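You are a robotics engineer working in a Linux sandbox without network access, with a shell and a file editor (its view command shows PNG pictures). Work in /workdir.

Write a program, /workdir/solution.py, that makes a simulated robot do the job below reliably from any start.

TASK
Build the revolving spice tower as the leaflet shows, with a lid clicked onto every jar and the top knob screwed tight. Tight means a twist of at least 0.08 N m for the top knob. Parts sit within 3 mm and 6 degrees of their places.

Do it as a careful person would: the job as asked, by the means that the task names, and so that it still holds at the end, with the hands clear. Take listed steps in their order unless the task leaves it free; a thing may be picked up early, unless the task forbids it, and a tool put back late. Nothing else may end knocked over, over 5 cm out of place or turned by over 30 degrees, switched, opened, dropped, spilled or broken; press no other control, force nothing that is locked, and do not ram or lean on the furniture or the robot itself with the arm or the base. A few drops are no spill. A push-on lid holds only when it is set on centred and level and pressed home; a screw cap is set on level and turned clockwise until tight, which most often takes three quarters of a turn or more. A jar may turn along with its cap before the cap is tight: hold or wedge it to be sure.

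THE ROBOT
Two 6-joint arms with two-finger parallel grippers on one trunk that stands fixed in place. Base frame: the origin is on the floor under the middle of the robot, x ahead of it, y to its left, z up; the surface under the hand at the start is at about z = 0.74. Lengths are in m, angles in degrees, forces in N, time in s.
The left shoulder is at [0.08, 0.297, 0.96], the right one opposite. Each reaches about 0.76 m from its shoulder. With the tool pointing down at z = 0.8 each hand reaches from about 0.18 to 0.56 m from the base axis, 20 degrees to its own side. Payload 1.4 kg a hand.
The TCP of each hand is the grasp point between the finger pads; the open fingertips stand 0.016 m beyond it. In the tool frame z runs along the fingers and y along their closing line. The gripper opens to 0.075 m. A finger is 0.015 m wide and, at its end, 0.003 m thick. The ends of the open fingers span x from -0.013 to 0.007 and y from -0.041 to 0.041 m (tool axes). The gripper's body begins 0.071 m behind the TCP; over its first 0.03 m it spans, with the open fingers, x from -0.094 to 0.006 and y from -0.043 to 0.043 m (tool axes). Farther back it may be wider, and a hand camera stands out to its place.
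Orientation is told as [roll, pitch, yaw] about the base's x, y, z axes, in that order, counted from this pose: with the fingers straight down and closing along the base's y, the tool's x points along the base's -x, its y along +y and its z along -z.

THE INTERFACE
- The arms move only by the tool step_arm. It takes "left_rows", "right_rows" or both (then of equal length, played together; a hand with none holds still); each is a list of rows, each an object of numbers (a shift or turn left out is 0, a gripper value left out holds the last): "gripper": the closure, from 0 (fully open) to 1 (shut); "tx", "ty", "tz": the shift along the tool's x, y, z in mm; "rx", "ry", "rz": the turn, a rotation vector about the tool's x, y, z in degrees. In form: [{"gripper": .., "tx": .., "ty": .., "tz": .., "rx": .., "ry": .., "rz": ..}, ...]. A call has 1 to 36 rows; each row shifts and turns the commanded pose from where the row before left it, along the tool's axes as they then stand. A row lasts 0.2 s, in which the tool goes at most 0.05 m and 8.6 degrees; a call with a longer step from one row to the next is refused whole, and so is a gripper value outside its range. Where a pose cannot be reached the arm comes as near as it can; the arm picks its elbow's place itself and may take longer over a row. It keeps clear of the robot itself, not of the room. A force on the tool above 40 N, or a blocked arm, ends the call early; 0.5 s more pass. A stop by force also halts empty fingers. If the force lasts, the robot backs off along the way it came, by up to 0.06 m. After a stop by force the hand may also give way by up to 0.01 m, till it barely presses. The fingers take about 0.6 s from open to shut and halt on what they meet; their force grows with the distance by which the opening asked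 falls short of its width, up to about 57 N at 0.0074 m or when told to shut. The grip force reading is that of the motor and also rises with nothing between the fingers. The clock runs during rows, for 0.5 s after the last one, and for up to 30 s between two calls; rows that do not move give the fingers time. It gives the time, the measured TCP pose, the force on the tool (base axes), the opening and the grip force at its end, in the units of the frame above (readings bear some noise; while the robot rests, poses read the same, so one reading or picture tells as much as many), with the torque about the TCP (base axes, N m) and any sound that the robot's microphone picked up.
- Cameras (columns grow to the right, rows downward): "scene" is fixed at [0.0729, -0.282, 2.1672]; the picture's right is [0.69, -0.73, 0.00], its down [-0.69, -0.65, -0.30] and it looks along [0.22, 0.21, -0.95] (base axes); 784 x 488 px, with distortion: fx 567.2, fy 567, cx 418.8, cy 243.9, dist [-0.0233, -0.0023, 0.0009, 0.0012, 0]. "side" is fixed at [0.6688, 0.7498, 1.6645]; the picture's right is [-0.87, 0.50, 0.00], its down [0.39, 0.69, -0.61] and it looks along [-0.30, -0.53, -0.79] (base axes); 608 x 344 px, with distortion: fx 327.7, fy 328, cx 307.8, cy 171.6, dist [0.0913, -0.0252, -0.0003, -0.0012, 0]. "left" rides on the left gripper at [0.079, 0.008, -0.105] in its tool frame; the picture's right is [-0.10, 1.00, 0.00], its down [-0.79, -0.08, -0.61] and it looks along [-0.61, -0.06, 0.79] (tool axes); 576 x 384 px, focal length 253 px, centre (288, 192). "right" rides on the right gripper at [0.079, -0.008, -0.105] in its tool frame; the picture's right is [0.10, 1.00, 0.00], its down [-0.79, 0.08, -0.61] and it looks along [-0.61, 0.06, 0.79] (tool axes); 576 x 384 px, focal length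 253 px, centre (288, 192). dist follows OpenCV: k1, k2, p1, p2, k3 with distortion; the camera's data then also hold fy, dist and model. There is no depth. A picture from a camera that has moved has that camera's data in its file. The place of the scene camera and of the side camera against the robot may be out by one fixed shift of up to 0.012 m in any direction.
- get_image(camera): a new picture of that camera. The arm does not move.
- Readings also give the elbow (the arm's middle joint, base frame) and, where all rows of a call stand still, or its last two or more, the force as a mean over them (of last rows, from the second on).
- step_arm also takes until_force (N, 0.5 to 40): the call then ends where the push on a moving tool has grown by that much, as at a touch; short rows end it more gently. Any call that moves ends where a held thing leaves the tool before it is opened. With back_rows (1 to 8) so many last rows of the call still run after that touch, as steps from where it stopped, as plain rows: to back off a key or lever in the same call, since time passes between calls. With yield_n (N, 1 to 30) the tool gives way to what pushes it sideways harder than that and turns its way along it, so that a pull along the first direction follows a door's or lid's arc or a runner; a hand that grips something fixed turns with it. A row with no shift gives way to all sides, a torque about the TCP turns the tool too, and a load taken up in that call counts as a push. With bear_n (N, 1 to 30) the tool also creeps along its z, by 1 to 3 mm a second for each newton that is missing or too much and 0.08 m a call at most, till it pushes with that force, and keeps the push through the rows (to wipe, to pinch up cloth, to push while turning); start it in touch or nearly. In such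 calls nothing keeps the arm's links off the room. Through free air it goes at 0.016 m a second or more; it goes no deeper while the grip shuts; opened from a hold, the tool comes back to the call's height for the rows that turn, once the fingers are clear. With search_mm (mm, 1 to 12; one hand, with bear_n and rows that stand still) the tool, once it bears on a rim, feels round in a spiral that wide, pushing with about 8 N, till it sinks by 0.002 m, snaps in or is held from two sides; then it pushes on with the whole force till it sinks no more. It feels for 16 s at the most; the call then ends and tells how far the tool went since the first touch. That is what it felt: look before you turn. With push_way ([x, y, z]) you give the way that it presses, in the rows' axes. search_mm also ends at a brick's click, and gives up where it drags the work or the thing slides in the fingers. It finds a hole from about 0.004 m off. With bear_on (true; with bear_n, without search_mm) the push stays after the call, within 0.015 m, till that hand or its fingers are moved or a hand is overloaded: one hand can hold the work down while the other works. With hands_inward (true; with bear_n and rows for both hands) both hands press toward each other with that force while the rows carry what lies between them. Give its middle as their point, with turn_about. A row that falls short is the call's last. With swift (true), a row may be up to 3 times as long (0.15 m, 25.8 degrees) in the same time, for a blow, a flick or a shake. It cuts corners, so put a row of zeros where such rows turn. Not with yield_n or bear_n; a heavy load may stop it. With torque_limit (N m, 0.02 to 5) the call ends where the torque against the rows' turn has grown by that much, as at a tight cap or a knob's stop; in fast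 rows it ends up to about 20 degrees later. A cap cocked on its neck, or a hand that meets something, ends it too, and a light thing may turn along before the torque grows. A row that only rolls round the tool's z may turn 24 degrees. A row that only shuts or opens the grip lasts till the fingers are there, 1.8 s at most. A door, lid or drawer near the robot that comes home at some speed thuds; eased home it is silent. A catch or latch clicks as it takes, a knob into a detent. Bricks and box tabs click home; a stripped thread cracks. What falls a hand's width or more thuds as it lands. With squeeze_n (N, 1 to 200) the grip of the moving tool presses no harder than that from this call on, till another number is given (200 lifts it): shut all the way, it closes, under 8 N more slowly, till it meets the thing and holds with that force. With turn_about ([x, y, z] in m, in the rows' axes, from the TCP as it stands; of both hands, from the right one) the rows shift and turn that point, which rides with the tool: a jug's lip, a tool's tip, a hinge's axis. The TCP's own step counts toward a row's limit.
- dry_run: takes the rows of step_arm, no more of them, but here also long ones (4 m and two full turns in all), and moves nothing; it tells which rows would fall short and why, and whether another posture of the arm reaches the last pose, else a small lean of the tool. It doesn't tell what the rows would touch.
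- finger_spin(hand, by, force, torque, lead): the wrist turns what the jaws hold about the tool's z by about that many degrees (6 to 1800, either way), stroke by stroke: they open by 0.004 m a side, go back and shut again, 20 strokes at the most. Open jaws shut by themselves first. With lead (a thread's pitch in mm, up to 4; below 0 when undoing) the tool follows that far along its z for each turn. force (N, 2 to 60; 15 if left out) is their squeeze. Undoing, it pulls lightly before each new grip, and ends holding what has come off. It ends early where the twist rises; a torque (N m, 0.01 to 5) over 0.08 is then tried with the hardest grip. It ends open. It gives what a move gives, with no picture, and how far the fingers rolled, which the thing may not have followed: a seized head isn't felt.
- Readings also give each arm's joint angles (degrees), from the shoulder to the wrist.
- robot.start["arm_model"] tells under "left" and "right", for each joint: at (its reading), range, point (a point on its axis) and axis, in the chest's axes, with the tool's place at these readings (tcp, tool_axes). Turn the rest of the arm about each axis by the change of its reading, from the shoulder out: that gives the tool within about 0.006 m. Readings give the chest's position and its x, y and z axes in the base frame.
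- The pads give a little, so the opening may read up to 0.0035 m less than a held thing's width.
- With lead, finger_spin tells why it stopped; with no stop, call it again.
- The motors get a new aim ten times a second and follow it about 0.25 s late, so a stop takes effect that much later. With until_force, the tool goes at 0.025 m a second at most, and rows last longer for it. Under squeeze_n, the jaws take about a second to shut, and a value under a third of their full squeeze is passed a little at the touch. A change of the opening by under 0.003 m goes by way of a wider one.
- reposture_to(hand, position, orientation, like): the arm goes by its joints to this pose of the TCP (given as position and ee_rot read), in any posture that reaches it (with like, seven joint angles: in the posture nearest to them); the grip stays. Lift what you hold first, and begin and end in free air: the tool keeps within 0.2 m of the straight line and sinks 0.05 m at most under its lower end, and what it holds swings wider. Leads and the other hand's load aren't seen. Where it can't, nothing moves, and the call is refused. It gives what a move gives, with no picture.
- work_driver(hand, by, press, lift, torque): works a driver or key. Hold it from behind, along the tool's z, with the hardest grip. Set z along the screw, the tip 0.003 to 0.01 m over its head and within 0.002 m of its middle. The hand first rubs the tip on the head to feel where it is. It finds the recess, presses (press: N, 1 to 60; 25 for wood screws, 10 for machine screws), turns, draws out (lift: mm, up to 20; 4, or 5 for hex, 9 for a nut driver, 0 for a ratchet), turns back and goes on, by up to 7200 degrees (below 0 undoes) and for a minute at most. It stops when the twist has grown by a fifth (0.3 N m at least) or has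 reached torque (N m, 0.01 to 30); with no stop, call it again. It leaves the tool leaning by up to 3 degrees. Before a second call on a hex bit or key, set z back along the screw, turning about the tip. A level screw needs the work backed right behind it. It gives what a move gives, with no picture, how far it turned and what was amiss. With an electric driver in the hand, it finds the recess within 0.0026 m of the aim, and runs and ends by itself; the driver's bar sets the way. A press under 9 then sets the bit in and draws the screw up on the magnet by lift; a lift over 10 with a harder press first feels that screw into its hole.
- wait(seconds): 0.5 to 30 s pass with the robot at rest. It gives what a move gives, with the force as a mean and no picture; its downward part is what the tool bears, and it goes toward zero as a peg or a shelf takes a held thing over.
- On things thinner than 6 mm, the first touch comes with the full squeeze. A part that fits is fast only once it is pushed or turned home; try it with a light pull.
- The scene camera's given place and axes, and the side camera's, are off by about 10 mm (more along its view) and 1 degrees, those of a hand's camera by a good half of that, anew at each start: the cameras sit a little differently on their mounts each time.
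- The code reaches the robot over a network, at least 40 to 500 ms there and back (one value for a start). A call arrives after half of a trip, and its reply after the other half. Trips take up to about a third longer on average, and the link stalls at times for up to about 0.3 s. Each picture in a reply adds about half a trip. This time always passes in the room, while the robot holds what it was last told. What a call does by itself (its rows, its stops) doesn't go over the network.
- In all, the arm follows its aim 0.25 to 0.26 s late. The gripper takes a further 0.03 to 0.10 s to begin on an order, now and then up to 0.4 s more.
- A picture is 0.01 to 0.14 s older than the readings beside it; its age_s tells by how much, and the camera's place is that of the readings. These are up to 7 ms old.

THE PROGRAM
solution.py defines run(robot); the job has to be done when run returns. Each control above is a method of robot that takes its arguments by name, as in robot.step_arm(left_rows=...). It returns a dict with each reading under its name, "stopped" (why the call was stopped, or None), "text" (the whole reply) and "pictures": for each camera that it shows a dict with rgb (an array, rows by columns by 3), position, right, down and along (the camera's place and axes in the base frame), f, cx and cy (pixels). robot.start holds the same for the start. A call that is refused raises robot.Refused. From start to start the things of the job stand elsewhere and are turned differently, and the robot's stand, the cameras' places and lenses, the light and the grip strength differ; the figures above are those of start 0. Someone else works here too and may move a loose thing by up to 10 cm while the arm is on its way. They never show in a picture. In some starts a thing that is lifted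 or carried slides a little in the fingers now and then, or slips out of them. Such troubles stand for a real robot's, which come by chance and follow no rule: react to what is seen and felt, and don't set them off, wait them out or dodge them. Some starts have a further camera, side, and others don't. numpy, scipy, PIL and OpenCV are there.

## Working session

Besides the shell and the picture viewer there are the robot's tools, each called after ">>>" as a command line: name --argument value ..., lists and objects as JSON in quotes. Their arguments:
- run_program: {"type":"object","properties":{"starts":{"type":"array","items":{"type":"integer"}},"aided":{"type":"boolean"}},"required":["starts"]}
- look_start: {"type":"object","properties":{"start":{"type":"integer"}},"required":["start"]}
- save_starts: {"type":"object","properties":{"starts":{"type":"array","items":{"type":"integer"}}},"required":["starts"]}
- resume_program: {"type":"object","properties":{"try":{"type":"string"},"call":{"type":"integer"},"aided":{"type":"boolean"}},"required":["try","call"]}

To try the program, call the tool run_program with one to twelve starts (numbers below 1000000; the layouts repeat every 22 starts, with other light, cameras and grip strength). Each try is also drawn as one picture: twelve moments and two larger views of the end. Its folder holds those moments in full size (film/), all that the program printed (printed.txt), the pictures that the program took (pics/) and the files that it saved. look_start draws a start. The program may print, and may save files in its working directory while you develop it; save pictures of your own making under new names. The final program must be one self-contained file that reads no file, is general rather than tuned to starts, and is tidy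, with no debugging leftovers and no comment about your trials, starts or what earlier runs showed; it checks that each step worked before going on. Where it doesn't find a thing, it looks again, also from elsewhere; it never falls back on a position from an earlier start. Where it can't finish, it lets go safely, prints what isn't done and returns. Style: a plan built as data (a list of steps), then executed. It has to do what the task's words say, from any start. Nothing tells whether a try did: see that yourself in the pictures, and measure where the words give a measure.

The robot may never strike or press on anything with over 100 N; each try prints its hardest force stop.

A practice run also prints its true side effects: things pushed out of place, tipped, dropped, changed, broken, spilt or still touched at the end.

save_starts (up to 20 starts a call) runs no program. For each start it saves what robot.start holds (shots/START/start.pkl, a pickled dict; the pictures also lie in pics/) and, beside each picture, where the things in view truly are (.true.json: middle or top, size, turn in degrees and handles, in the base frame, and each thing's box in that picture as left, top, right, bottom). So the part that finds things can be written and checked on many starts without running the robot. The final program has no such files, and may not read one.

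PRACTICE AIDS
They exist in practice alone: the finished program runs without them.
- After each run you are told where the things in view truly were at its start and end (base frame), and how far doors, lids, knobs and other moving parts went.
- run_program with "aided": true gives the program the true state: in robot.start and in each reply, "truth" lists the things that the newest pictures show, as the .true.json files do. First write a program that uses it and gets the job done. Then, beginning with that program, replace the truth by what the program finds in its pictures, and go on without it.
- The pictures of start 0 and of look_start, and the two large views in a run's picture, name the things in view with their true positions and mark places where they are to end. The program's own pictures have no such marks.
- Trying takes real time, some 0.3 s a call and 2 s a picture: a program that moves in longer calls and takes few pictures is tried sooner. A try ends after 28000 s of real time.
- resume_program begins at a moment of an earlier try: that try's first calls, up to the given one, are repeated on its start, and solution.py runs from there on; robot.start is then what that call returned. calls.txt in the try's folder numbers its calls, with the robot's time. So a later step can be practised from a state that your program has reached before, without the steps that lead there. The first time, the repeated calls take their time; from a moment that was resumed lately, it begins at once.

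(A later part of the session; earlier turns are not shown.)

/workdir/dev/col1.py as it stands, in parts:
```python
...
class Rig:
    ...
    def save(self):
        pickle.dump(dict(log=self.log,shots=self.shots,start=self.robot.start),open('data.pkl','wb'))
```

```bash
cd /workdir && cat src/job.py src/tower.py
```

```text
# ---------------------------------------------------------------- fitting parts together

HOOK_TILT, HOOK_AHEAD = math.radians(12), 0.006
FIRST_TURN = math.radians(25)
TIGHT, MOMENT_DOUBT = 0.08, 0.12


class Fitting:
    """A held part above its seat. Places are told from the seat: ahead of the hand, to its left, and up."""

    def __init__(self, tower, arm, way):
        self.tower, self.bench, self.arm, self.part = tower, tower.bench, arm, arm.held
        self.seat, stop = berth(tower, arm, self.part, way, present_grasp(arm), False)
        self.reach, self.clear = stop.reach(), way[-1][0][2]
        if self.reach is None:
            put_aside(self.bench, arm)
            raise Trouble(f"the {self.part.shape.name} cannot be built in as it is held")
        self.frame = inverse(tower.foot.T) @ self.reach.place
        if self.part.shape in (SPACER, SMALL_CAROUSEL) and not tower.confirmed:
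            # Above the rod, the hand's camera will show little of the tower.
            DEBUG("overhead")
            tower.confirmed = tower.see(self.bench.look_down(), enough=DISTINCT)
        self.bench.go(arm, arm.joints(self.reach.above))
        self.bench.link.sounds.clear()
        self.look()

    def look(self):
        view = self.bench.see_held(self.arm)
        slide = difference(present_grasp(self.arm)[0].T, self.reach.grasp.T)
        if np.linalg.norm(slide * (1, 1, 1, 0.06, 0.06, 0.06)) > 0.006:
            raise Trouble(f"the {self.part.shape.name} has slid in the fingers")
        self.tower.confirm(view)
        SNAP(view, [self.tower.foot, *self.tower.riders, self.part], "above " + self.part.shape.name)

    def tool(self, ahead=0.0, up=0.0, tilt=0.0, spin=0.0):
        change = pose(rot_z(spin) @ rot_y(-tilt), (ahead, 0, up))
        return self.tower.foot.T @ self.frame @ change @ present_grasp(self.arm)[0].T

    @property
    def axes(self):
        return (self.tower.foot.T @ self.frame)[:3, :3]

    @property
    def point(self):
        return apply(self.arm.T, self.arm.hold[:3, 3])

    @property
    def place(self):
        return apply(inverse(self.tower.foot.T @ self.frame), self.point)

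    def withdraw(self):
        self.arm.bear()
        self.arm.feel(self.arm.T, shifted(self.arm.T, UP * max(self.clear - self.place[2], 0)), 0.005)

    def attempts(self, *offsets):
        """How far ahead to aim at each attempt; between two of them the part is lifted and looked at."""
        for count, offset in enumerate(offsets):
            if count:
                self.withdraw()
                self.look()
            yield offset * MM
        self.tower.confirmed = False
        raise Trouble(f"the {self.part.shape.name} does not go into its place")

    def hook(self, offset, depth, tilt):
        """Dips the tilted part's low edge behind the rim, draws it back till it catches and so centres, and
        rights it. Tells how far it has then sunk below the rim.
        """
        arm, ahead = self.arm, HOOK_AHEAD + offset
        arm.glide(self.tool(ahead, depth + 0.022, tilt))
        slope = arm.rates(self.point)[2] @ arm.swinging(self.point, self.axes[:, 0])
        arm.descend(self.tool(ahead, depth + 0.001 + slope * HOOK_AHEAD, tilt), (0.004, 0.0025), arm.hold[:3, 3])
        log = [round(slope, 2), ((self.place - UP * depth) * 1e3).round(1)]
        for _ in range(2):
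            arm.bear(arm.swinging(self.point, self.axes @ ((offset - 0.008, 0, 0) - self.place)), 5)
            log.append(((self.place - UP * depth) * 1e3).round(1))
            if self.place[0] < offset + 0.001:
                break
        if abs(self.place[0] - offset + 0.001) > 0.0052:
            DEBUG("hook", *log, "no catch")
            return 0
        righted = self.tool(self.place[0] / 2, depth - 0.006)
        arm.follow(arm.line(arm.T, righted, 0.002), arm.swinging(self.point, -0.005 * self.axes[:, 0]))
        DEBUG("hook", *log, "->", ((self.place - UP * depth) * 1e3).round(1))
        return (depth - self.place[2]) * (np.linalg.norm(self.place[:2]) < 0.007)

    def finish(self, felt):
        """Lets go, and looks that the part has stayed in its place."""
        arm, part = self.arm, self.part
        part.fast = part.shape in JARS and self.bench.link.clicked
        try:
            let_go(self.reach)
        finally:
            self.tower.add(part, self.seat)
        view = self.bench.look(arm)
        if self.reach.above[2, 3] > arm.T[2, 3] + 0.02:
            arm.glide(self.reach.above, 0.012)
        self.tower.see(view)
        self.tower.check(part, view, felt or part.fast)


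def insert(fitting):
    """Stands a jar in its pocket."""
    arm = fitting.arm
    for offset in fitting.attempts(0, 0, -2, 2, 0):
        if fitting.hook(offset, POCKET_DEPTH, HOOK_TILT) > 0.0005:
            arm.feel(arm.T, shifted(arm.T, -UP * min(fitting.place[2] + 0.001, 0.009)), 0.0012, 0.0007)
            DEBUG("down", (fitting.place * 1e3).round(1))
            if fitting.place[2] < 0.0055:
                return


def set_on(fitting):
    """Sets a lid on its jar and presses it down."""
    for offset in fitting.attempts(-0.5, -2.5, 1.5, -4.5):
        if fitting.hook(offset, LID_DEPTH, -HOOK_TILT) > 0.0025 or fitting.bench.link.clicked:
            fitting.arm.press(fitting.point, (5, 10))
            return


def press_home(tower, lid):
    """Presses with the fingertips on the middle of a lid that has not clicked yet."""
    bench = tower.bench
    reach = touch(bench, lid, [Stop(arm, bench.space(lid), pose(None, lid.top), touches(), straight_up(lid.shape),
                                    0.6 * (arm is not bench.out)) for arm in bench.arms.values()])
    reach.arm.press(lid.top, (4, 10, 15, 20))
    lid.fast = bench.link.clicked
    reach.arm.glide(reach.above)
    if not lid.fast:
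        reach.arm.fingers(FULL_GAP)
        tower.check(lid, bench.look(reach.arm), False)
        raise Trouble(f"the {lid.shape.name} has not clicked")


def thread(fitting):
    """Slips a part over the rod and slides it down to its seat."""
    arm, seat = fitting.arm, fitting.seat[2, 3]
    top, step = ROD_TOP - seat, ROD_SHOULDER - seat
    for offset in fitting.attempts(-1.5, -2, 0, -4, 2.5, -6.5):
        arm.descend(fitting.tool(offset, top + 0.004), (0.002, 0.003), arm.hold[:3, 3])
        arm.feel(fitting.tool(offset, top + 0.004), fitting.tool(offset, step + 0.002), 0.003)
        log = [((fitting.place - UP * step) * 1e3).round(1)]
        for sway in (0.001, 0.0013, 0.0016, 0.002):
            ahead, left, up = fitting.place
            if not step - 0.009 < up < top - 0.002 or math.hypot(ahead - offset, left) > 0.0045:
                break
            arm.feel(fitting.tool(offset, up), fitting.tool(offset, up - 0.01), 0.0008, sway)
            log.append(((fitting.place - UP * step) * 1e3).round(1))
        DEBUG("stud", *log)
        ahead, left, up = fitting.place
        if up < step - 0.006 and math.hypot(ahead - offset, left) < 0.0045:
            break
    arm.fingers(0, 5)
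    with contextlib.suppress(Trouble):
        for _ in range(10):
            arm.feel(fitting.tool(ahead / 2, up), fitting.tool(ahead / 2, max(up - 0.04, -0.002)), 0.004, 0.0008)
            before, up = up, fitting.place[2]
            if not 0.003 < up < before - 0.001:
                break
    DEBUG("slid", _, (fitting.place * 1e3).round(1))
    if abs(fitting.place[1]) > 0.008:
        fitting.tower.lost = True
        arm.fingers(0)
        raise Trouble(f"the {fitting.part.shape.name} has gone down beside the rod")


def start_thread(fitting):
    """Sets the knob on the stud and gives it a first turn, till a light pull tells that the thread has caught."""
    arm, top = fitting.arm, ROD_TOP - ROD_SHOULDER
    for offset in fitting.attempts(2, 4, 0, 6, -2):
        arm.descend(fitting.tool(offset, top + 0.003), (0.0015, 0.003), arm.hold[:3, 3])
        for sink, sway in ((0.005, 0.001), (0.004, 0.0015), (0.004, 0.002)):
            up = fitting.place[2]
            arm.feel(fitting.tool(offset, up), fitting.tool(offset, up - sink), 0.0004, sway)
        arm.bear()
        ahead, _, up = fitting.place
        arm.follow(arm.line(fitting.tool(ahead, up), fitting.tool(ahead, up, spin=-FIRST_TURN), 0.005), down=2)
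        for force in (0, 2, 3):
            arm.bear(arm.pushing(fitting.point, UP * force), 3)
        DEBUG("knob", offset * 1e3, round(up * 1e3, 1), (fitting.place * 1e3).round(1))
        if fitting.place[2] < min(top + 0.002, up + 0.004):
            return


def knob_stroke(tower, knob):
    """The reach for as long a clockwise stroke on the knob as an arm can make."""
    place, options = shifted(knob.T, UP * 0.002), [grasp for grasp in grasps(KNOB) if grasp.cost < 1]
    bench, stops = tower.bench, []
    space = bench.space(knob, tower.foot)
    for arm, half in itertools.product(bench.arms.values(), np.radians([30, 45, 60])):
        turns = [pose(rot_z(angle)) for angle in np.linspace(half, -half, 5)]
        way = [(0, T) for T in turns] + [(UP * 0.04, turns[-1])]
        stops.append(Stop(arm, space, place, options, way, 0.6 * (arm is not bench.out) - 4 * half))
    if (reach := easiest(stops)) is None:
        raise Trouble("no arm can turn the top knob")
    return reach


def tighten(tower, knob):
    """Turns the knob down stroke by stroke, with a grip so light that it slips before the foot turns along.

    Each stroke begins with a short twist in a firm grip, which tells whether the knob is tight by now.
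    """
    bench, reach = tower.bench, knob_stroke(tower, knob)
    arm, expected = reach.arm, knob.place
    bench.go(arm, arm.joints(reach.above))
    arm.fingers(reach.gap)
    tower.confirm(bench.look(arm))
    first, *_, last, above = (shifted(T, knob.place - expected) for T in reach.poses)
    sweep = difference(first, last)[5]
    path = [arm.joints(turned(first, knob.place, -UP * angle)) for angle in np.linspace(0, sweep, round(sweep / 0.09))]

    def twist():
        """The least that the knob can have resisted a short twist with; where in doubt, a firmer grip tries again."""
        arm.follow(path[:2], down=3)
        if 0 < arm.moment[2] - MOMENT_DOUBT < 1.8 * TIGHT:
            DEBUG("twist?", arm.moment[2])
            arm.fingers(0, 27)
            arm.follow([(path[1] + path[2]) / 2], down=3)
        DEBUG("twist", arm.moment[2])
        return arm.moment[2] - MOMENT_DOUBT

    arm.glide(last)
    for _ in range(round(8 * math.tau / sweep)):
        arm.follow(path[::-1])
        arm.fingers(0, 18)
        gripped = abs(arm.gap - reach.grasp.width) < 0.003
        knob.fast = gripped and twist() > TIGHT
        if gripped and not knob.fast:
            arm.fingers(0, 4)
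            arm.follow(path[2:], down=1.5)
        arm.bear()
        arm.fingers(reach.gap)
        if knob.fast or not gripped:
            break
    arm.glide(shifted(arm.T, (above - last)[:3, 3]))
    TRUTH(bench, "foot")
    if not knob.fast:
        tower.check(knob, bench.look(arm), gripped)
        raise Trouble("the top knob is not tight")


def over_rod(shape):
    return [(0, np.eye(4)), (UP * (ROD_TOP + 0.022 - ROD_SEATS[shape]), np.eye(4))]


def over_rim(depth, tilt):
    tilted = rot_y(-tilt)
    return [(0, np.eye(4)), (UP * depth, pose(tilted, (HOOK_AHEAD, 0, 0))), (UP * (depth + 0.035), pose(tilted))]


# ---------------------------------------------------------------- the job

# A step builds in every part of one shape: fit brings a held part along its way to its seat, fasten makes it
# fast, first is done before a part is fetched, and last once all of them are in.
Step = collections.namedtuple("Step", "text shape way fit fasten first last", defaults=[None, None, None])

PLAN = [
    Step("slide the large carousel onto the rod", LARGE_CAROUSEL, over_rod(LARGE_CAROUSEL), thread),
    Step("stand the large jars in it", LARGE_JAR, over_rim(POCKET_DEPTH, HOOK_TILT), insert),
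    Step("click the red lids on", LARGE_LID, over_rim(LID_DEPTH, -HOOK_TILT), set_on, press_home, last=Tower.review),
    Step("slide the spacer tube onto the rod", SPACER, over_rod(SPACER), thread, first=gather_lids),
    Step("slide the small carousel onto the rod", SMALL_CAROUSEL, over_rod(SMALL_CAROUSEL), thread),
    Step("stand the small jars in it", SMALL_JAR, over_rim(POCKET_DEPTH, HOOK_TILT), insert),
    Step("click the yellow lids on", SMALL_LID, over_rim(LID_DEPTH, -HOOK_TILT), set_on, press_home),
    Step("screw the top knob tight", KNOB, [(0, pose(rot_z(-FIRST_TURN))), *over_rod(KNOB)], start_thread, tighten,
         last=Tower.review),
]
PATIENCE = 8


def done(tower, step):
    return sum(part.fast or not step.fasten for part in tower.built(step.shape)) == step.shape.count


def advance(tower, step):
    """Builds in one more part of a step, or makes one fast."""
    bench = tower.bench
    if not bench.parts:
        return bench.survey()
    if not tower.built(FOOT):
        return tower.found()
    if tower.lost:
        return tower.locate()
    SAVE(bench, "p%02d" % len(tower.built()) + "_" * os.path.exists("p%02d.pkl" % len(tower.built())))
    for part in tower.built(step.shape):
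        if step.fasten and not part.fast:
            return step.fasten(tower, part)
    if step.first and not bench.holder:
        step.first(bench)
    fitting = Fitting(tower, bench.holder or fetch(tower, step.shape, step.way), step.way)
    try:
        step.fit(fitting)
    except Trouble:
        if fitting.arm.holds and not bench.link.clicked:
            fitting.withdraw()
            raise
        DEBUG("TROUBLE in fit", traceback.format_exc().splitlines()[-1])
        return fitting.finish(False)
    return fitting.finish(np.linalg.norm(fitting.place) < 0.016)


def recover(bench, afresh):
    """Gives up a part that has left the fingers and, to begin afresh, puts down one that has not."""
    arm = bench.holder
    if arm and arm.empty:
        arm.held.T = arm.T @ arm.hold
        lose(bench, arm)
    elif arm and afresh:
        put_aside(bench, arm)


def execute(tower, step):
    """Works at a step till it is done, or till too many attempts have failed."""
    failures, in_a_row = 0, 0
    while True:
        try:
            if done(tower, step):
                return step.last and step.last(tower)
            recover(tower.bench, tower.lost or in_a_row % 3 == 2)
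            advance(tower, step)
            in_a_row = 0
        except (Trouble, ValueError) as trouble:
            DEBUG("TROUBLE", trouble, [f.name for f in traceback.extract_tb(trouble.__traceback__)][2:])
            failures, in_a_row = failures + 1, in_a_row + 1
            if in_a_row > PATIENCE or failures > 2 * PATIENCE:
                raise


def stand_down(bench):
    """Puts down whatever is held and takes the hands clear of the work."""
    for _ in range(3):
        with contextlib.suppress(Trouble, ValueError):
            recover(bench, True)
            bench.park()
            return


def run(robot):
    bench = Bench(robot)
    tower = Tower(bench)
    RESUME(bench)
    try:
        for count, step in enumerate(PLAN):
            execute(tower, step)
            if not all(done(tower, earlier) for earlier in PLAN[:count]):
                raise Trouble("an earlier step has come undone")
    except Exception as error:
        DEBUG(traceback.format_exc())
        print(f"Stopped: {error}.")
    stand_down(bench)
    left = [step.text for step in PLAN if not done(tower, step)]
    print("Not done: " + "; ".join(left) + "." if left else "The spice tower is built.")

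# ---------------------------------------------------------------- the tower

POCKET_FLOOR, POCKET_DEPTH, LID_DEPTH = 0.004, 0.011, 0.0075
ROD_SHOULDER, ROD_TOP = 0.168, 0.178
ROD_SEATS = {LARGE_CAROUSEL: 0.018, SPACER: 0.048, SMALL_CAROUSEL: 0.103, KNOB: ROD_SHOULDER}
JARS = {LARGE_LID: LARGE_JAR, SMALL_LID: SMALL_JAR}


class Tower:
    """What is built so far, taken as one body that turns with its top carousel."""

    def __init__(self, bench):
        self.bench, self.lost, self.confirmed = bench, False, False

    def built(self, *shapes):
        return [part for part in self.bench.parts if part.seat is not None and (not shapes or part.shape in shapes)]

    @property
    def foot(self):
        return self.built(FOOT)[0]

    @property
    def tier(self):
        return max(self.built(FOOT, LARGE_CAROUSEL, SMALL_CAROUSEL), key=lambda part: part.seat[2, 3])

    @property
    def riders(self):
        """The jars and lids of the top carousel."""
        floor = self.tier.seat[2, 3]
        return [part for part in self.built(*JARS, *JARS.values()) if part.seat[2, 3] > floor]

    def found(self):
        """Takes the foot, where it stands, for the tower's first part."""
        if self.bench.missing():
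            self.bench.search()
        if not self.bench.loose(FOOT):
            raise Trouble("the foot is not to be seen")
        self.bench.loose(FOOT)[0].seat = np.eye(4)

    def stand(self, T):
        for part in self.built():
            part.T = T @ part.seat

    def add(self, part, seat):
        """Books a part as built in; a carousel keeps the turn that it has."""
        spin = upright(inverse(self.foot.T) @ part.T)[:3, :3] if len(part.shape.pockets) else seat[:3, :3]
        part.seat = pose(spin, seat[:3, 3])
        self.stand(self.foot.T)
        self.confirmed = False

    def free_seats(self, shape):
        """The poses on the foot where such a part is still wanted; off the rod, x points to the rod."""
        if shape in ROD_SEATS:
            return [pose(None, UP * ROD_SEATS[shape])]
        if shape in JARS:
            seats = [shifted(jar.seat, UP * (jar.shape.height - LID_DEPTH)) for jar in self.built(JARS[shape])]
        else:
            seats = [self.tier.seat @ pose(rot_z(math.atan2(-y, -x)), (x, y, POCKET_FLOOR))
                     for x, y in self.tier.shape.pockets[:, :2]]
        taken = [part.seat for part in self.built(shape)]
        return [seat for seat in seats if all(np.abs(seat - other)[:3, 3].max() > 0.01 for other in taken)]

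    def angle(self, place, arm):
        """The angle about the rod from where an arm's shoulder is to a place."""
        x, y, _ = place - self.foot.place
        return wrapped(math.atan2(-y, -x) - bearing(arm.hand, self.foot.place))

    def nearest_seat(self, shape, arm):
        """The free seat that faces an arm most, and the turn of the carousel that it still needs, if any."""
        turn, seat = min(((-self.angle(apply(self.foot.T, seat[:3, 3]), arm), seat) for seat in self.free_seats(shape)),
                         key=lambda option: abs(option[0]))
        return seat, turn if self.riders and shape not in ROD_SEATS and abs(turn) > math.radians(20) else 0.0

    def likeness(self, view, parts, shifts=np.zeros((1, 3))):
        weights = [math.sqrt(len(open_edges(view, part, self.bench.parts)[0])) + 1e-6 for part in parts]
        return np.average([match(part, [view], self.bench.parts, shifts) for part in parts], 0, weights)

    def see(self, view, span=0.009, swing=12, enough=FAINT):
        """Corrects the tower's place and turn by a view, if that shows it well enough, and tells whether it does.

        It is sought within span metres and swing degrees. The bare rod tells only how far aside it stands, and
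        as it is easily mistaken for lines behind it, it is believed only close to where it is expected.
        """
        DUMP(self.bench, "tower", view)
        foot, before, others = self.foot, self.foot.T, self.bench.parts
        borne = [part for part in (self.tier, *self.riders) if part is not foot]
        broad = sum((np.hypot(*(apply(part.seat, open_edges(view, part, others)[0])[:, :2].T)) > 0.02).sum()
                    for part in (foot, *borne)) > 60
        turning = broad and bool(borne)
        axes = rot_z(math.atan2(*(foot.place - view.eye)[1::-1]))
        shifts = np.unique(level_shifts(span, max(0.0015, span / 40)) * (broad, 1, 1), axis=0) @ axes.T
        level = pose(upright(foot.T)[:3, :3], (*self.tier.place[:2], self.bench.site.ground(foot.place)))
        guesses = []
        for turn in np.radians(np.arange(-swing, swing + 1, 4) if turning else [0]):
            self.stand(level @ pose(rot_z(turn)))
            scores = self.likeness(view, [foot, *borne], shifts) - 0.03 * np.linalg.norm(shifts, axis=1) / span
            guesses.append((scores.max() - 0.05 * abs(turn), shifted(foot.T, shifts[scores.argmax()])))
        self.stand(max(guesses, key=lambda guess: guess[0])[1])
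        play = 0.003 if broad else FIRM
        slack = (play, 0.003, 0.001, play, play, 0.1 if turning else FIRM)
        fit_pose(foot, [view], others, slack, (5, 4, 3, 2.5), pose(axes, self.tier.place), borne)
        self.stand(foot.T)
        score = self.likeness(view, [foot, *borne])[0]
        DEBUG("tower" if broad else "rod", score, (difference(foot.T, before).reshape(2, 3) @ axes * [[1e3], [57.3]]).ravel().round(1)[[0, 1, 2, 5]])
        if score < .45: SNAP(view, [foot, *borne], "tower")
        shown = score >= enough and (broad or np.linalg.norm(foot.place[:2] - level[:2, 3]) < 0.0028)
        if not shown:
            self.stand(before)
        return shown

    def confirm(self, view):
        """Takes the tower for lost unless this view shows it, or it has lately been seen from overhead."""
        self.lost = not self.see(view) and not self.confirmed
        if self.lost:
            raise Trouble("the tower did not show where it was")

    def locate(self):
        """Finds the tower again from overhead, with the arms out of the way, and gives that view."""
        self.bench.park()
        view = self.bench.look_down()
        self.see(view, 0.12, 0)
        self.see(view, swing=44)
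        self.lost, self.confirmed = False, True
        return view

    def review(self):
        """Gives up each jar of the top carousel whose lid, seen from overhead, is no longer above its pocket."""
        view, self.confirmed = self.locate(), False
        for lid in (part for part in self.riders if part.shape in JARS):
            DEBUG("review", match(lid, [view], self.bench.parts, level_shifts(0.004, MM)).max())
            if match(lid, [view], self.bench.parts, level_shifts(0.004, MM)).max() < FAINT:
                self.bench.forget(min(self.built(JARS[lid.shape]), key=lambda jar: np.linalg.norm(jar.top - lid.place)))

    def check(self, part, view, felt):
        """Gives a part up unless it shows in its seat, or was felt there and turns up nowhere else.

        Where the view leaves a doubt, the tower and the bench about it are looked at from other sides.
        """
        bench = self.bench
        shifts = grid([-1, 0, 1], [-1, 0, 1], range(-2, 10 if part.shape is KNOB else 5)) * MM
        score = match(part, [view], bench.parts, shifts).max()
        DEBUG("placed", part.shape.name, score, felt)
        SNAP(view, [part], "placed " + part.shape.name)
        if score > (FAINT if felt else PLAIN):
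            return
        bench.traces.append(part.place)
        views = bench.look_about()
        score = max(match(part, [other], bench.parts, shifts).max() * (other.camera in SIDE) for other in views)
        DEBUG("shown", score)
        if score > DISTINCT:
            return
        bench.search(views, [part.shape])
        if bench.lack(part.shape) < 0 or not (felt or score > PLAIN):
            bench.forget(part)
            raise Trouble(f"the {part.shape.name} has not stayed in its place")

    def sweep(self, arm, turn, extra):
        """The stop for shut fingertips that lead the top carousel round by its plate, between two pockets."""
        tier, back = self.tier, pose(None, (-0.025, 0, 0.04))
        tips = [Grasp(shifted(tip.T, (0.011 - tier.shape.radius, 0, POCKET_FLOOR)))
                for tip in touches() if abs(tip.T[2, 1]) < 0.01 and tip.T[0, 2] > 0.45]
        turns = [pose(rot_z(angle)) for angle in np.linspace(0, turn, 3 + int(abs(turn) / 0.1))]
        way = [(0, T) for T in (back, *turns, turns[-1] @ back)]
        between = np.abs(np.cos(2 * SPIN_ANGLES)) < 0.01
        return Stop(arm, self.bench.space(tier, *self.riders), tier.T, tips, way, np.where(between, extra, np.inf))

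    def revolve(self, turn):
        """Turns the top carousel by this angle, or by as much of it as one sweep can."""
        bench = self.bench
        swings = {float(np.clip(turn, -limit, limit)) for limit in np.radians([110, 60, 35])}
        reach = easiest([self.sweep(arm, swing, 0.6 * (arm is not bench.out) - 2 * abs(swing))
                         for arm in bench.arms.values() for swing in swings])
        if reach is None:
            raise Trouble("no arm can turn the carousel")
        arm, (above, *poses, clear) = reach.arm, reach.poses
        DEBUG("revolve", arm.hand, math.degrees(turn), math.degrees(difference(poses[-1], poses[0])[5]), LEAN(above))
        bench.go(arm, arm.joints(above))
        arm.fingers(FULL_GAP)
        before = self.foot.T
        self.confirm(bench.look(arm))
        arm.fingers(0)
        poses = [shifted(T, self.foot.place - before[:3, 3]) for T in poses]
        arm.glide(poses[0], 0.005)
        arm.follow([arm.joints(T) for T in (poses[0], *poses)], down=2)
        DEBUG("swept", (difference(arm.T, poses[-1])[:3] @ level_axes(arm.T) * 1e3).round(1))
        arm.bear()
        self.stand(poses[-1] @ inverse(poses[0]) @ self.foot.T)
        arm.glide(clear)
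        arm.fingers(FULL_GAP)
        self.see(bench.look(arm), swing=32)
```

```bash
cd /workdir && ls runs | tail -14; for s in 263 267; do d=$(ls -d runs/039*start$s); echo $d; cat $d/printed.txt | tail -5; tail -30 $d/calls.txt | cut -c1-260; ls $d; done
```

```text
038_start257
038_start269
039_start255
039_start258
039_start259
039_start260
039_start261
039_start262
039_start263
039_start264
039_start265
039_start266
039_start267
039_start268
runs/039_start263
Stopped: there is no free way for the right arm.
Not done: stand the small jars in it; click the yellow lids on; screw the top knob tight.
417 925.7 s step_arm
418 928.0 s step_arm
419 929.8 s step_arm
420 932.5 s step_arm
421 935.1 s step_arm
422 936.3 s step_arm
423 937.6 s step_arm
424 939.6 s step_arm
425 939.9 s get_image
426 945.2 s step_arm
427 946.4 s step_arm
428 946.8 s get_image
429 948.8 s step_arm
430 951.9 s step_arm
431 956.9 s step_arm
432 958.1 s step_arm
433 960.4 s step_arm
434 961.8 s step_arm
435 962.1 s get_image
436 969.4 s step_arm
437 970.6 s step_arm
438 971.0 s get_image
439 974.0 s step_arm
440 975.6 s step_arm
441 977.7 s step_arm
442 979.4 s step_arm
443 981.2 s step_arm
444 982.8 s step_arm
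445 984.8 s step_arm
446 986.0 s step_arm
calls.txt
film
film.png
pics
printed.txt
solution.py
runs/039_start267
Stopped: there is no free way for the left arm.
Not done: stand the small jars in it; click the yellow lids on; screw the top knob tight.
369 866.5 s step_arm
370 866.7 s get_image
371 869.3 s step_arm
372 870.9 s step_arm
373 873.1 s step_arm
374 873.3 s get_image
375 877.1 s step_arm
376 877.3 s get_image
377 879.2 s step_arm
378 881.3 s step_arm
379 883.0 s step_arm
380 885.5 s step_arm
381 888.0 s step_arm
382 889.0 s step_arm
383 890.1 s step_arm
384 892.0 s step_arm
385 892.1 s get_image
386 904.9 s step_arm
387 905.7 s reposture_to
388 911.7 s step_arm
389 912.8 s step_arm
390 912.9 s get_image
391 915.5 s step_arm
392 916.8 s step_arm
393 918.7 s step_arm
394 920.0 s step_arm
395 921.8 s step_arm
396 923.1 s step_arm
397 924.8 s step_arm
398 925.9 s step_arm
calls.txt
film
film.png
pics
printed.txt
solution.py
```

```bash
cd /workdir && cat dev/fake.py dev/ph.py dev/mk.sh; cat dev/dbg.py | head -120
```

```text
# runs solution.py offline against a perfect kinematic robot with recorded pictures: catches slips of the pen
import sys,pickle,os;sys.path[:0]=['/workdir/dev'];D='/tmp/fk'+(sys.argv[1:] or [''])[0];os.makedirs(D,exist_ok=True);os.chdir(D);open('log.txt','w')
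exec(compile(open('/workdir/solution.py').read(),'/workdir/solution.py','exec'))
class Fake:
    class Refused(Exception): pass
    def __init__(s):
        s.d=pickle.load(open('/workdir/runs/005_start22/data.pkl','rb'));s.start=s.d['start'];s.T={h:read_pose(s.start,h) for h in SIDE};s.g={h:.075 for h in SIDE};s.t=0;s.k=0
    def rep(s):
        r=dict(t=s.t,stopped=None,text='t:')
        for h,T in s.T.items():
            r[h+'_position']=T[:3,3];r[h+'_ee_rot']=Rotation.from_matrix(T[:3,:3]@rot_y(math.pi)).as_euler('xyz',degrees=True);r[h+'_joint angles']=np.insert(np.degrees(solve_joints(h,T,-1)),2,0)
            r[h+'_finger_gap']=s.g[h];r[h+'_finger_force']=0;r[h+'_force']=[0,0,0];r[h+'_moment']=[0,0,.4*(getattr(s,'n18',0)>16)]
        return r
    def step_arm(s,left_rows=(),right_rows=(),**k):
        for h,rows in(('left',left_rows),('right',right_rows)):
            for w in rows:
                v=np.array([w.get(k,0) for k in('tx','ty','tz','rx','ry','rz')],float);assert np.linalg.norm(v[:3])<=50 and np.linalg.norm(v[3:])<=8.6,v
                s.T[h]=s.T[h]@pose(rot(np.radians(v[3:])),v[:3]/1e3);s.t+=.2
                if 'gripper' in w:s.g[h]=.075*(1-w['gripper']) or .031*(k.get('squeeze_n') in(18,4));s.n18=getattr(s,'n18',0)+(k.get('squeeze_n')==18)
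        s.t+=.8;return s.rep()
    def reposture_to(s,hand,position,orientation,like):
        s.T[hand]=read_pose({hand+'_position':position,hand+'_ee_rot':orientation},hand);return s.rep()
    def get_image(s,camera):
        S=[x for x in s.d['shots'] if x['cam']==camera and x['tag']!='grip'];s.k+=1;return dict(pictures={camera:S[s.k%len(S)]['pic']})
if __name__=='__main__':
    def survey(b):
        import glob
        LOAD(b,pickle.load(open((glob.glob(f'/workdir/runs/{sys.argv[1]}/survey.pkl')+[f'/workdir/runs/{sys.argv[1]}/{(sys.argv[2:] or ["p01"])[0]}.pkl'])[0],'rb')))
        for a in b.arms.values(): b.link.robot.r.T[a.hand]=a.command
        b.link.reply=b.link.robot.r.rep()
    Bench.search=lambda *a:0;Bench.survey=survey;sight=lambda *a:None;match=lambda p,v,o,s=np.zeros((1,3)):.8-np.abs(s).sum(1)
    Lag.at=lambda s,q,w:np.zeros(6);holds=lambda a:True;SNAP=lambda *a:0;Link.clicked=True;Tower.see=lambda s,*a,**k:True
    Arm.gap=property(lambda a:a.width if a.held else a.link.reply[a.hand+'_finger_gap'])
    np.ptp=lambda a:0;DUMPING=False
    t0=time.time();run(Fake());print(open('log.txt').read(),'real',time.time()-t0)
import os,glob,sys; os.chdir('/tmp')
exec(open('/tmp/devb.py').read())
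from multiprocessing import Pool
cv2.setNumThreads(1)
class O: pass
def load(f):
    st=pickle.load(open(f,'rb'))
    b=Bench.__new__(Bench); b.arms={}
    for h,q in zip(SIDE,st['q']):
        a=O(); a.hand=h; a.calibration=Calibration(h,np.eye(4)); a.lag=O(); a.q=q; a.gap=.075; b.arms[h]=a
    LOAD(b,st)
    V=[]
    for v in st['views']:
        w=View.__new__(View);w.__dict__.update(v);w.image=w.image.astype(np.float32);w.free=w.free.astype(np.float32);V.append(w)
    return b,V
def mask(self,views):
        for arm in self.arms.values():
            balls = self.space().body(arm, arm.q, laden_balls(arm))
            views[-1].cover(np.vstack([balls[:, :3] + (balls[:, 3:] + 0.01) * way for way in level_shifts(1, 1)]))
def one(f):
  try:
    b,V=load(f); out=[]
    for m in (0,1):
        if m: mask(b,V)
        want=b.missing()
        found=find_parts(b.site,V,[*want,SMALL_JAR,KNOB,SMALL_LID,LARGE_LID],b.parts)
        out.append([(p.shape.name,p.place[:2].round(2).tolist(),sum(v.shows(v.project(p.middle[None]))[0] for v in V)) for p in found])
    im=V[-1].image*(0.5+0.5*V[-1].free[...,None])+(1-V[-1].free[...,None])*(0,60,0); Image.fromarray(im.clip(0,255).astype(np.uint8)).save('/tmp/ph_%s.png'%f.split('/')[-2])
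    return f.split('runs/')[1]+f' n={len(V)} missing {[s.name for s in want]} '+(str(out[0]) if out[0]==out[1] else f'\n    before {out[0]}\n    after  {out[1]}').replace('np.int64','')
  except Exception as e: return f+' '+repr(e)
if __name__=='__main__':
  F=[]
  for d in sorted(glob.glob('/workdir/runs/02[2-9]*')+glob.glob('/workdir/runs/03*')): F+=sorted(glob.glob(d+'/search*.pkl'))[-1:]
  with Pool(4) as P:
    for r in P.imap(one,F): print(r,flush=True)
cd /workdir; cat src/{kin,shapes,vision,calibration,survey,finder,arm,space,grasps,bench,tower,handling,job}.py dev/dbg.py dev/main.py "$@" > solution.py

import pickle, os, time, traceback
from PIL import Image
np.set_printoptions(precision=2, suppress=True, linewidth=200)
_B = []; CAP = [2700]
def DEBUG(*a):
    with open('log.txt', 'a') as f: print('%.0f' % _B[0].link.reply['t'] if _B else '', *[round(float(x),3) if isinstance(x,(float,np.floating)) else x for x in a], file=f)
def SAVE(bench, name, quiet=False, **more):
    st = dict(arms={h: dict(values=a.calibration.values, mount=a.calibration.mount, gains=a.gains, aim=a.aim, way=a.way, lag=a.lag.__dict__, command=a.command, width=a.width, hold=a.hold, held=bench.parts.index(a.held) if a.held else None) for h, a in bench.arms.items()},
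              parts=[(p.shape.name, {k:v for k,v in p.__dict__.items() if k!='shape'}) for p in bench.parts], mat=bench.site.mat.T, site={k: v for k, v in bench.site.__dict__.items() if k != 'mat' and not (quiet and k == 'floor')},
              out=bench.out.hand if bench.out else None, overhead=bench.overhead.T, t=bench.link.reply['t'], q=[a.q for a in bench.arms.values()], n=bench.link.robot.n, traces=bench.traces, **more)
    pickle.dump(st, open(name + '.pkl', 'wb')); quiet or DEBUG('=== saved', name, 'call', bench.link.robot.n)
def LOAD(bench, st):
    bench.site = Site.__new__(Site); bench.site.__dict__.update(st['site']); bench.site.mat = Mat(st['mat'])
    bench.parts = []; bench.traces = st.get('traces', [])
    for n, d in st['parts']:
        p = Part([s for s in SHAPES if s.name == n][0], None); p.__dict__.update(d); bench.parts.append(p)
    for h, d in st['arms'].items():
        a = bench.arms[h]; a.calibration.values, a.calibration.mount = d['values'], d['mount']
        a.gains, a.aim, a.way, a.hold, a.width = d['gains'], d['aim'], d['way'], d['hold'], d.get('width'); a.held = None if d['held'] is None else bench.parts[d['held']]
        a.lag.__dict__.update(d.get('lag', {})); a.command = d.get('command', chain(h, a.aim)[0])
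    bench.out = bench.arms.get(st['out']); bench.overhead = View.__new__(View); bench.overhead.T = st['overhead']
def KEEP(bench, views):
    SAVE(bench, 'search%04.0f' % bench.link.reply['t'], views=[{**v.__dict__, 'image': v.image.astype(np.float16), 'free': v.free > .5} for v in views])
def LAG(arm, before):
    with open('lag.pkl', 'ab') as f: pickle.dump((arm.hand, before, arm.q, arm.aim, arm.way, arm.held.shape.name if arm.held else None, arm.lag.values.copy()), f)
def LEAN(T):
    z = T[:3, 2] @ level_axes(T); return round(math.degrees(math.atan2(z[0], -z[2])))
class Counter:
    def __init__(self, robot): self.r = robot; self.n = 0; self.start = robot.start; self.Refused = robot.Refused; self.truth=None
    def __getattr__(self, k):
        def f(**kw):
            self.n += 1; r = getattr(self.r, k)(**kw)
            if r.get('t', 0) > CAP[0]: raise KeyError('time cap')
            self.truth = r.get('truth', self.truth)
            extra = {k: v for k, v in r.items() if k not in self.known and not k.startswith(('left', 'right', 'chest'))}
            if extra: DEBUG('EXTRA', extra)
            if k!='get_image' and not r['text'].startswith('t:'): DEBUG('TEXT', r['text'].split('\nt:')[0][:200])
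            return r
        return f
    known = {'stops so far', 'taken', 'stopped', 'text', 't', 'truth', 'pictures'}
def TRUTH(bench, *names, near=None):
    bench.link.picture('scene')
    for t in bench.link.robot.truth or []:
        if any(n in t['name'] for n in names) and (near is None or np.linalg.norm(np.array(t['centre'][:2]) - near[:2]) < .1): DEBUG('  truth', t['name'], t['centre'], t['yaw'], t['tilt'], t['foot_top_z'])
def SNAP(view, parts, name):
    o = cv2.resize(view.image.clip(0, 255).astype(np.uint8), None, fx=2, fy=2, interpolation=cv2.INTER_CUBIC)
    for p in parts:
        for w in view.project(apply(p.T, outline(p.shape, p.T, view, 4)[0])):
            w = np.clip(w * 2 + .5, -9999, 9999); cv2.circle(o, (int(w[0] * 16), int(w[1] * 16)), 12, (0, 255, 0), -1, cv2.LINE_AA, 4)
    Image.fromarray(o).save('s%04.0f_%s.jpg' % (_B[0].link.reply['t'], name.replace(' ', '_')), quality=88)
def DUMP(bench, kind, view, **more):
    if not DUMPING: return
    v = {**view.__dict__, 'image': cv2.imencode('.png', (view.image * .7).clip(0, 255).round().astype(np.uint8))[1], 'free': cv2.imencode('.png', (view.free > .5).astype(np.uint8))[1]}
    SAVE(bench, 'd%04.0f_%s' % (bench.link.reply['t'], kind), quiet=True, view=v, truth=bench.link.robot.truth, tool=bench.arms[view.camera].T if view.camera in bench.arms else None, **more)
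DUMPING = True
def ERR(bench, part, arm):
    ts = [t for t in bench.link.robot.truth or [] if np.linalg.norm(np.array(t['centre']) - part.middle) < .02]
    if not ts: return ''
    t = min(ts, key=lambda t: np.linalg.norm(np.array(t['centre']) - part.middle))
    return 'err %s %.0f/%.0f' % (((np.array(t['centre']) - part.middle) @ level_axes(arm.T) * 1e3).round(), t['tilt'], math.degrees(math.acos(min(part.axis[2], 1))))
```

```bash
cd /workdir && for s in 263 267; do d=runs/039_start$s; ls $d/film; ls $d/pics | tail -4; cat $d/pics/$(ls $d/pics | grep json | tail -1); echo; done; cat src/calibration.py | sed -n 1,75p
```

```text
00_0s.png
01_34s.png
02_62s.png
03_130s.png
04_186s.png
05_241s.png
06_344s.png
07_429s.png
08_597s.png
09_769s.png
10_860s.png
11_986s.png
483_right.json
483_right.png
486_right.json
486_right.png
{"position": [0.5274, -0.4791, 0.8435], "right": [0.2741, 0.9592, -0.0695], "down": [0.0414, 0.0604, 0.9973], "along": [0.9608, -0.2763, -0.0231], "f": 253.4, "cx": 288.0, "cy": 192.0, "age_s": 0.016}
00_0s.png
01_18s.png
02_54s.png
03_105s.png
04_135s.png
05_215s.png
06_288s.png
07_434s.png
08_542s.png
09_678s.png
10_873s.png
11_926s.png
429_right.json
429_right.png
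434_left.json
434_left.png
{"position": [0.231, 0.1614, 0.8983], "right": [0.7375, 0.6753, 0.0138], "down": [0.297, -0.3426, 0.8913], "along": [0.6066, -0.6532, -0.4532], "f": 253.4, "cx": 288.0, "cy": 192.0, "age_s": 0.105}

# ---------------------------------------------------------------- where a hand truly is

STIFFNESS = np.array([80.0, 80, 80, 10, 10, 10])
LINK_MASS = np.array([1.2, 0.85, 0.45, 1.0]) * np.array(
    [[1, 1, 1, 1], [1, 1, 1, 1], [0, 1, 1, 1], [0, 0, 1, 1], [0, 0, 0, 1], [0, 0, 0, 1]])
FULL_GAP, PAD = 0.075, np.array([0, 0, 0.009])

# Edges of the open left gripper that its camera sees: both ends, in mm along the tool's axes.
FINGER_EDGES = MM * np.array([
    (5.7, -39.6, 15.9, 5.5, -38.5, 15.9), (5.6, -44.5, -7.9, 5.7, -40.6, 13.6),
    (5.6, -62.4, -52.0, 5.8, -47.2, -16.3), (5.6, -62.8, -59.2, 5.5, -62.9, -55.1),
    (-41.0, -62.1, -61.3, 3.2, -62.2, -61.3), (-8.9, -37.3, 12.4, -43.4, -39.4, -24.8),
    (2.5, -38.0, 17.1, -4.7, -37.6, 16.0), (5.5, 38.5, 16.0, 5.8, 39.6, 15.9),
    (5.6, 40.7, 13.4, 5.6, 44.4, -6.9), (5.7, 46.5, -14.6, 5.6, 59.8, -46.0),
    (4.2, 62.0, -50.9, 3.8, 62.3, -65.4), (-0.6, 63.0, -68.1, -38.5, 63.1, -68.0),
    (-42.8, 39.3, -24.5, -8.4, 37.3, 12.7), (-3.6, 37.6, 16.3, 2.7, 37.9, 17.0),
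    (6.2, 7.5, -63.1, 6.2, 20.7, -63.1), (1.7, 2.2, -68.0, 1.9, 2.0, -64.1),
    (-1.5, -20.4, -69.5, -1.4, -4.1, -69.6)]).reshape(-1, 2, 3)
FINGER_CORNERS = MM * np.array([(6, 0, 17), (6, 4, 17), (-8, 0, 14), (-8, 4, 14), (6, 26, -52),
                                (6, 26, -70), (6, 0, -70), (-90, 0, -70), (-90, 26, -70)])
PALM_CORNERS = MM * np.array([(7, 63, -62), (7, -63, -62), (7, 63, -130), (7, -63, -130)])


def gravity(hand, q):
    """The torque of the arm's own weight on each joint."""
    tool, points, axes = chain(hand, q)
    centres = np.vstack([(points[1:4] + points[2:5]) / 2, points[4] + tool[:3, :3] @ (0.015, 0, 0.05)])
    levers = LINK_MASS @ centres - LINK_MASS.sum(1)[:, None] * points
    return 9.81 * (levers[:, 0] * axes[:, 1] - levers[:, 1] * axes[:, 0])


class Calibration:
    """How an arm differs from its readings: joint zeros, sag, play, the shoulder's seat, the tool's length.

    The seat is told from where it would make the tool's place read true in the middle of the arm's range.
    """

    USUAL = np.r_[np.radians([0, .2, 0, 0, 0, 0, 0, .055, .015, .2, .82, .32, .17, .04, .02, .1, .08, .12]),
                  -.0008, 0, .0015, 0, -.016, 0, .0006, 0, -.0012]
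    SPREAD = np.r_[np.radians([.5, .35, .3, 3, 1.5, 3, .01, .02, .02, .07, .12, .2, .05, .03, .03, .05, .05, .08]),
                   .0015, .0015, .0015, .003, .006, .0001, .0005, .0005, .001]

    def __init__(self, hand, mount):
        self.hand, self.mount = hand, mount
        self.values = self.USUAL.copy()
        self.middle = tool_pose((0.4, 0.3 * SIDE[hand], 0.97), 0, 0)
        self.seat = functools.lru_cache(64)(self.seat)

    def seat(self, *values):
        values, q = np.array(values), joint_angles(self.hand, self.middle)
        turn, place = rot(values[21:24]), apply(chain(self.hand, q + self.bend(q, 0.0, values))[0], values[24:])
        return pose(turn, values[18:21] + self.middle[:3, 3] - turn @ place)

    def bend(self, q, drive, values):
        torque = gravity(self.hand, q) - drive
        return values[:6] + values[6:12] * torque + values[12:18] * np.tanh(torque / 0.3)

    def tool(self, q, drive=0.0, values=None):
        """The true tool pose at the motor angles q, where the motors pull with drive beyond the arm's weight."""
        values = self.values if values is None else values
        bent = q + self.bend(q, drive, values)
        return self.seat(*values) @ chain(self.hand, bent)[0] @ pose(None, values[24:])

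    def joints(self, T, margin=0.0):
        """The motor angles that put the true tool at T, or None."""
        bent = solve_joints(self.hand, inverse(self.seat(*self.values)) @ T @ pose(None, -self.values[24:]), -0.1)
        if bent is None:
            return None
        q = bent - self.bend(bent - self.values[:6], 0.0, self.values)
        return q if min(spare(q).min(), spare(bent).min()) > margin else None

    def fit_mount(self, views):
        """Places the camera on the hand by the outline of the open fingers."""
        view = copy.copy(views[0])
```

View /workdir/runs/039_start263/film.png

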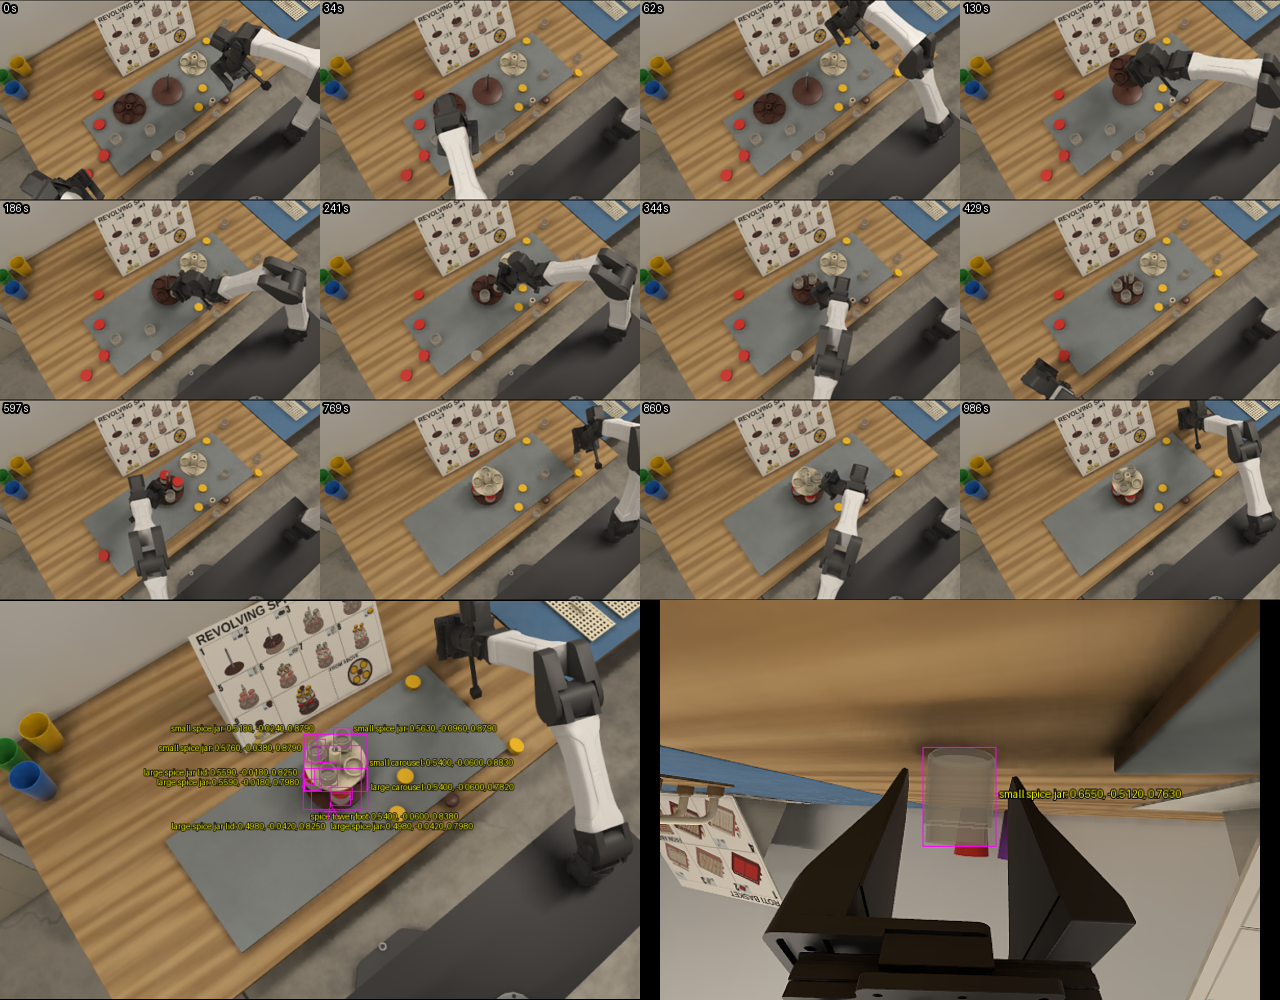

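```bash
cd /workdir && python3 -c "
from PIL import Image
a=[Image.open(p).convert('RGB') for p in ['runs/039_start263/pics/486_right.png','runs/039_start267/pics/434_left.png','runs/039_start263/film/11_986s.png','runs/039_start267/film/11_926s.png']]
print([i.size for i in a])
m=Image.new('RGB',(1568,384+490))
m.paste(a[0],(0,0));m.paste(a[1],(784,0));m.paste(a[2],(0,384));m.paste(a[3],(784,384));m.save('/tmp/m.png')"
```

```text
[(576, 384), (576, 384), (640, 400), (640, 400)]
```

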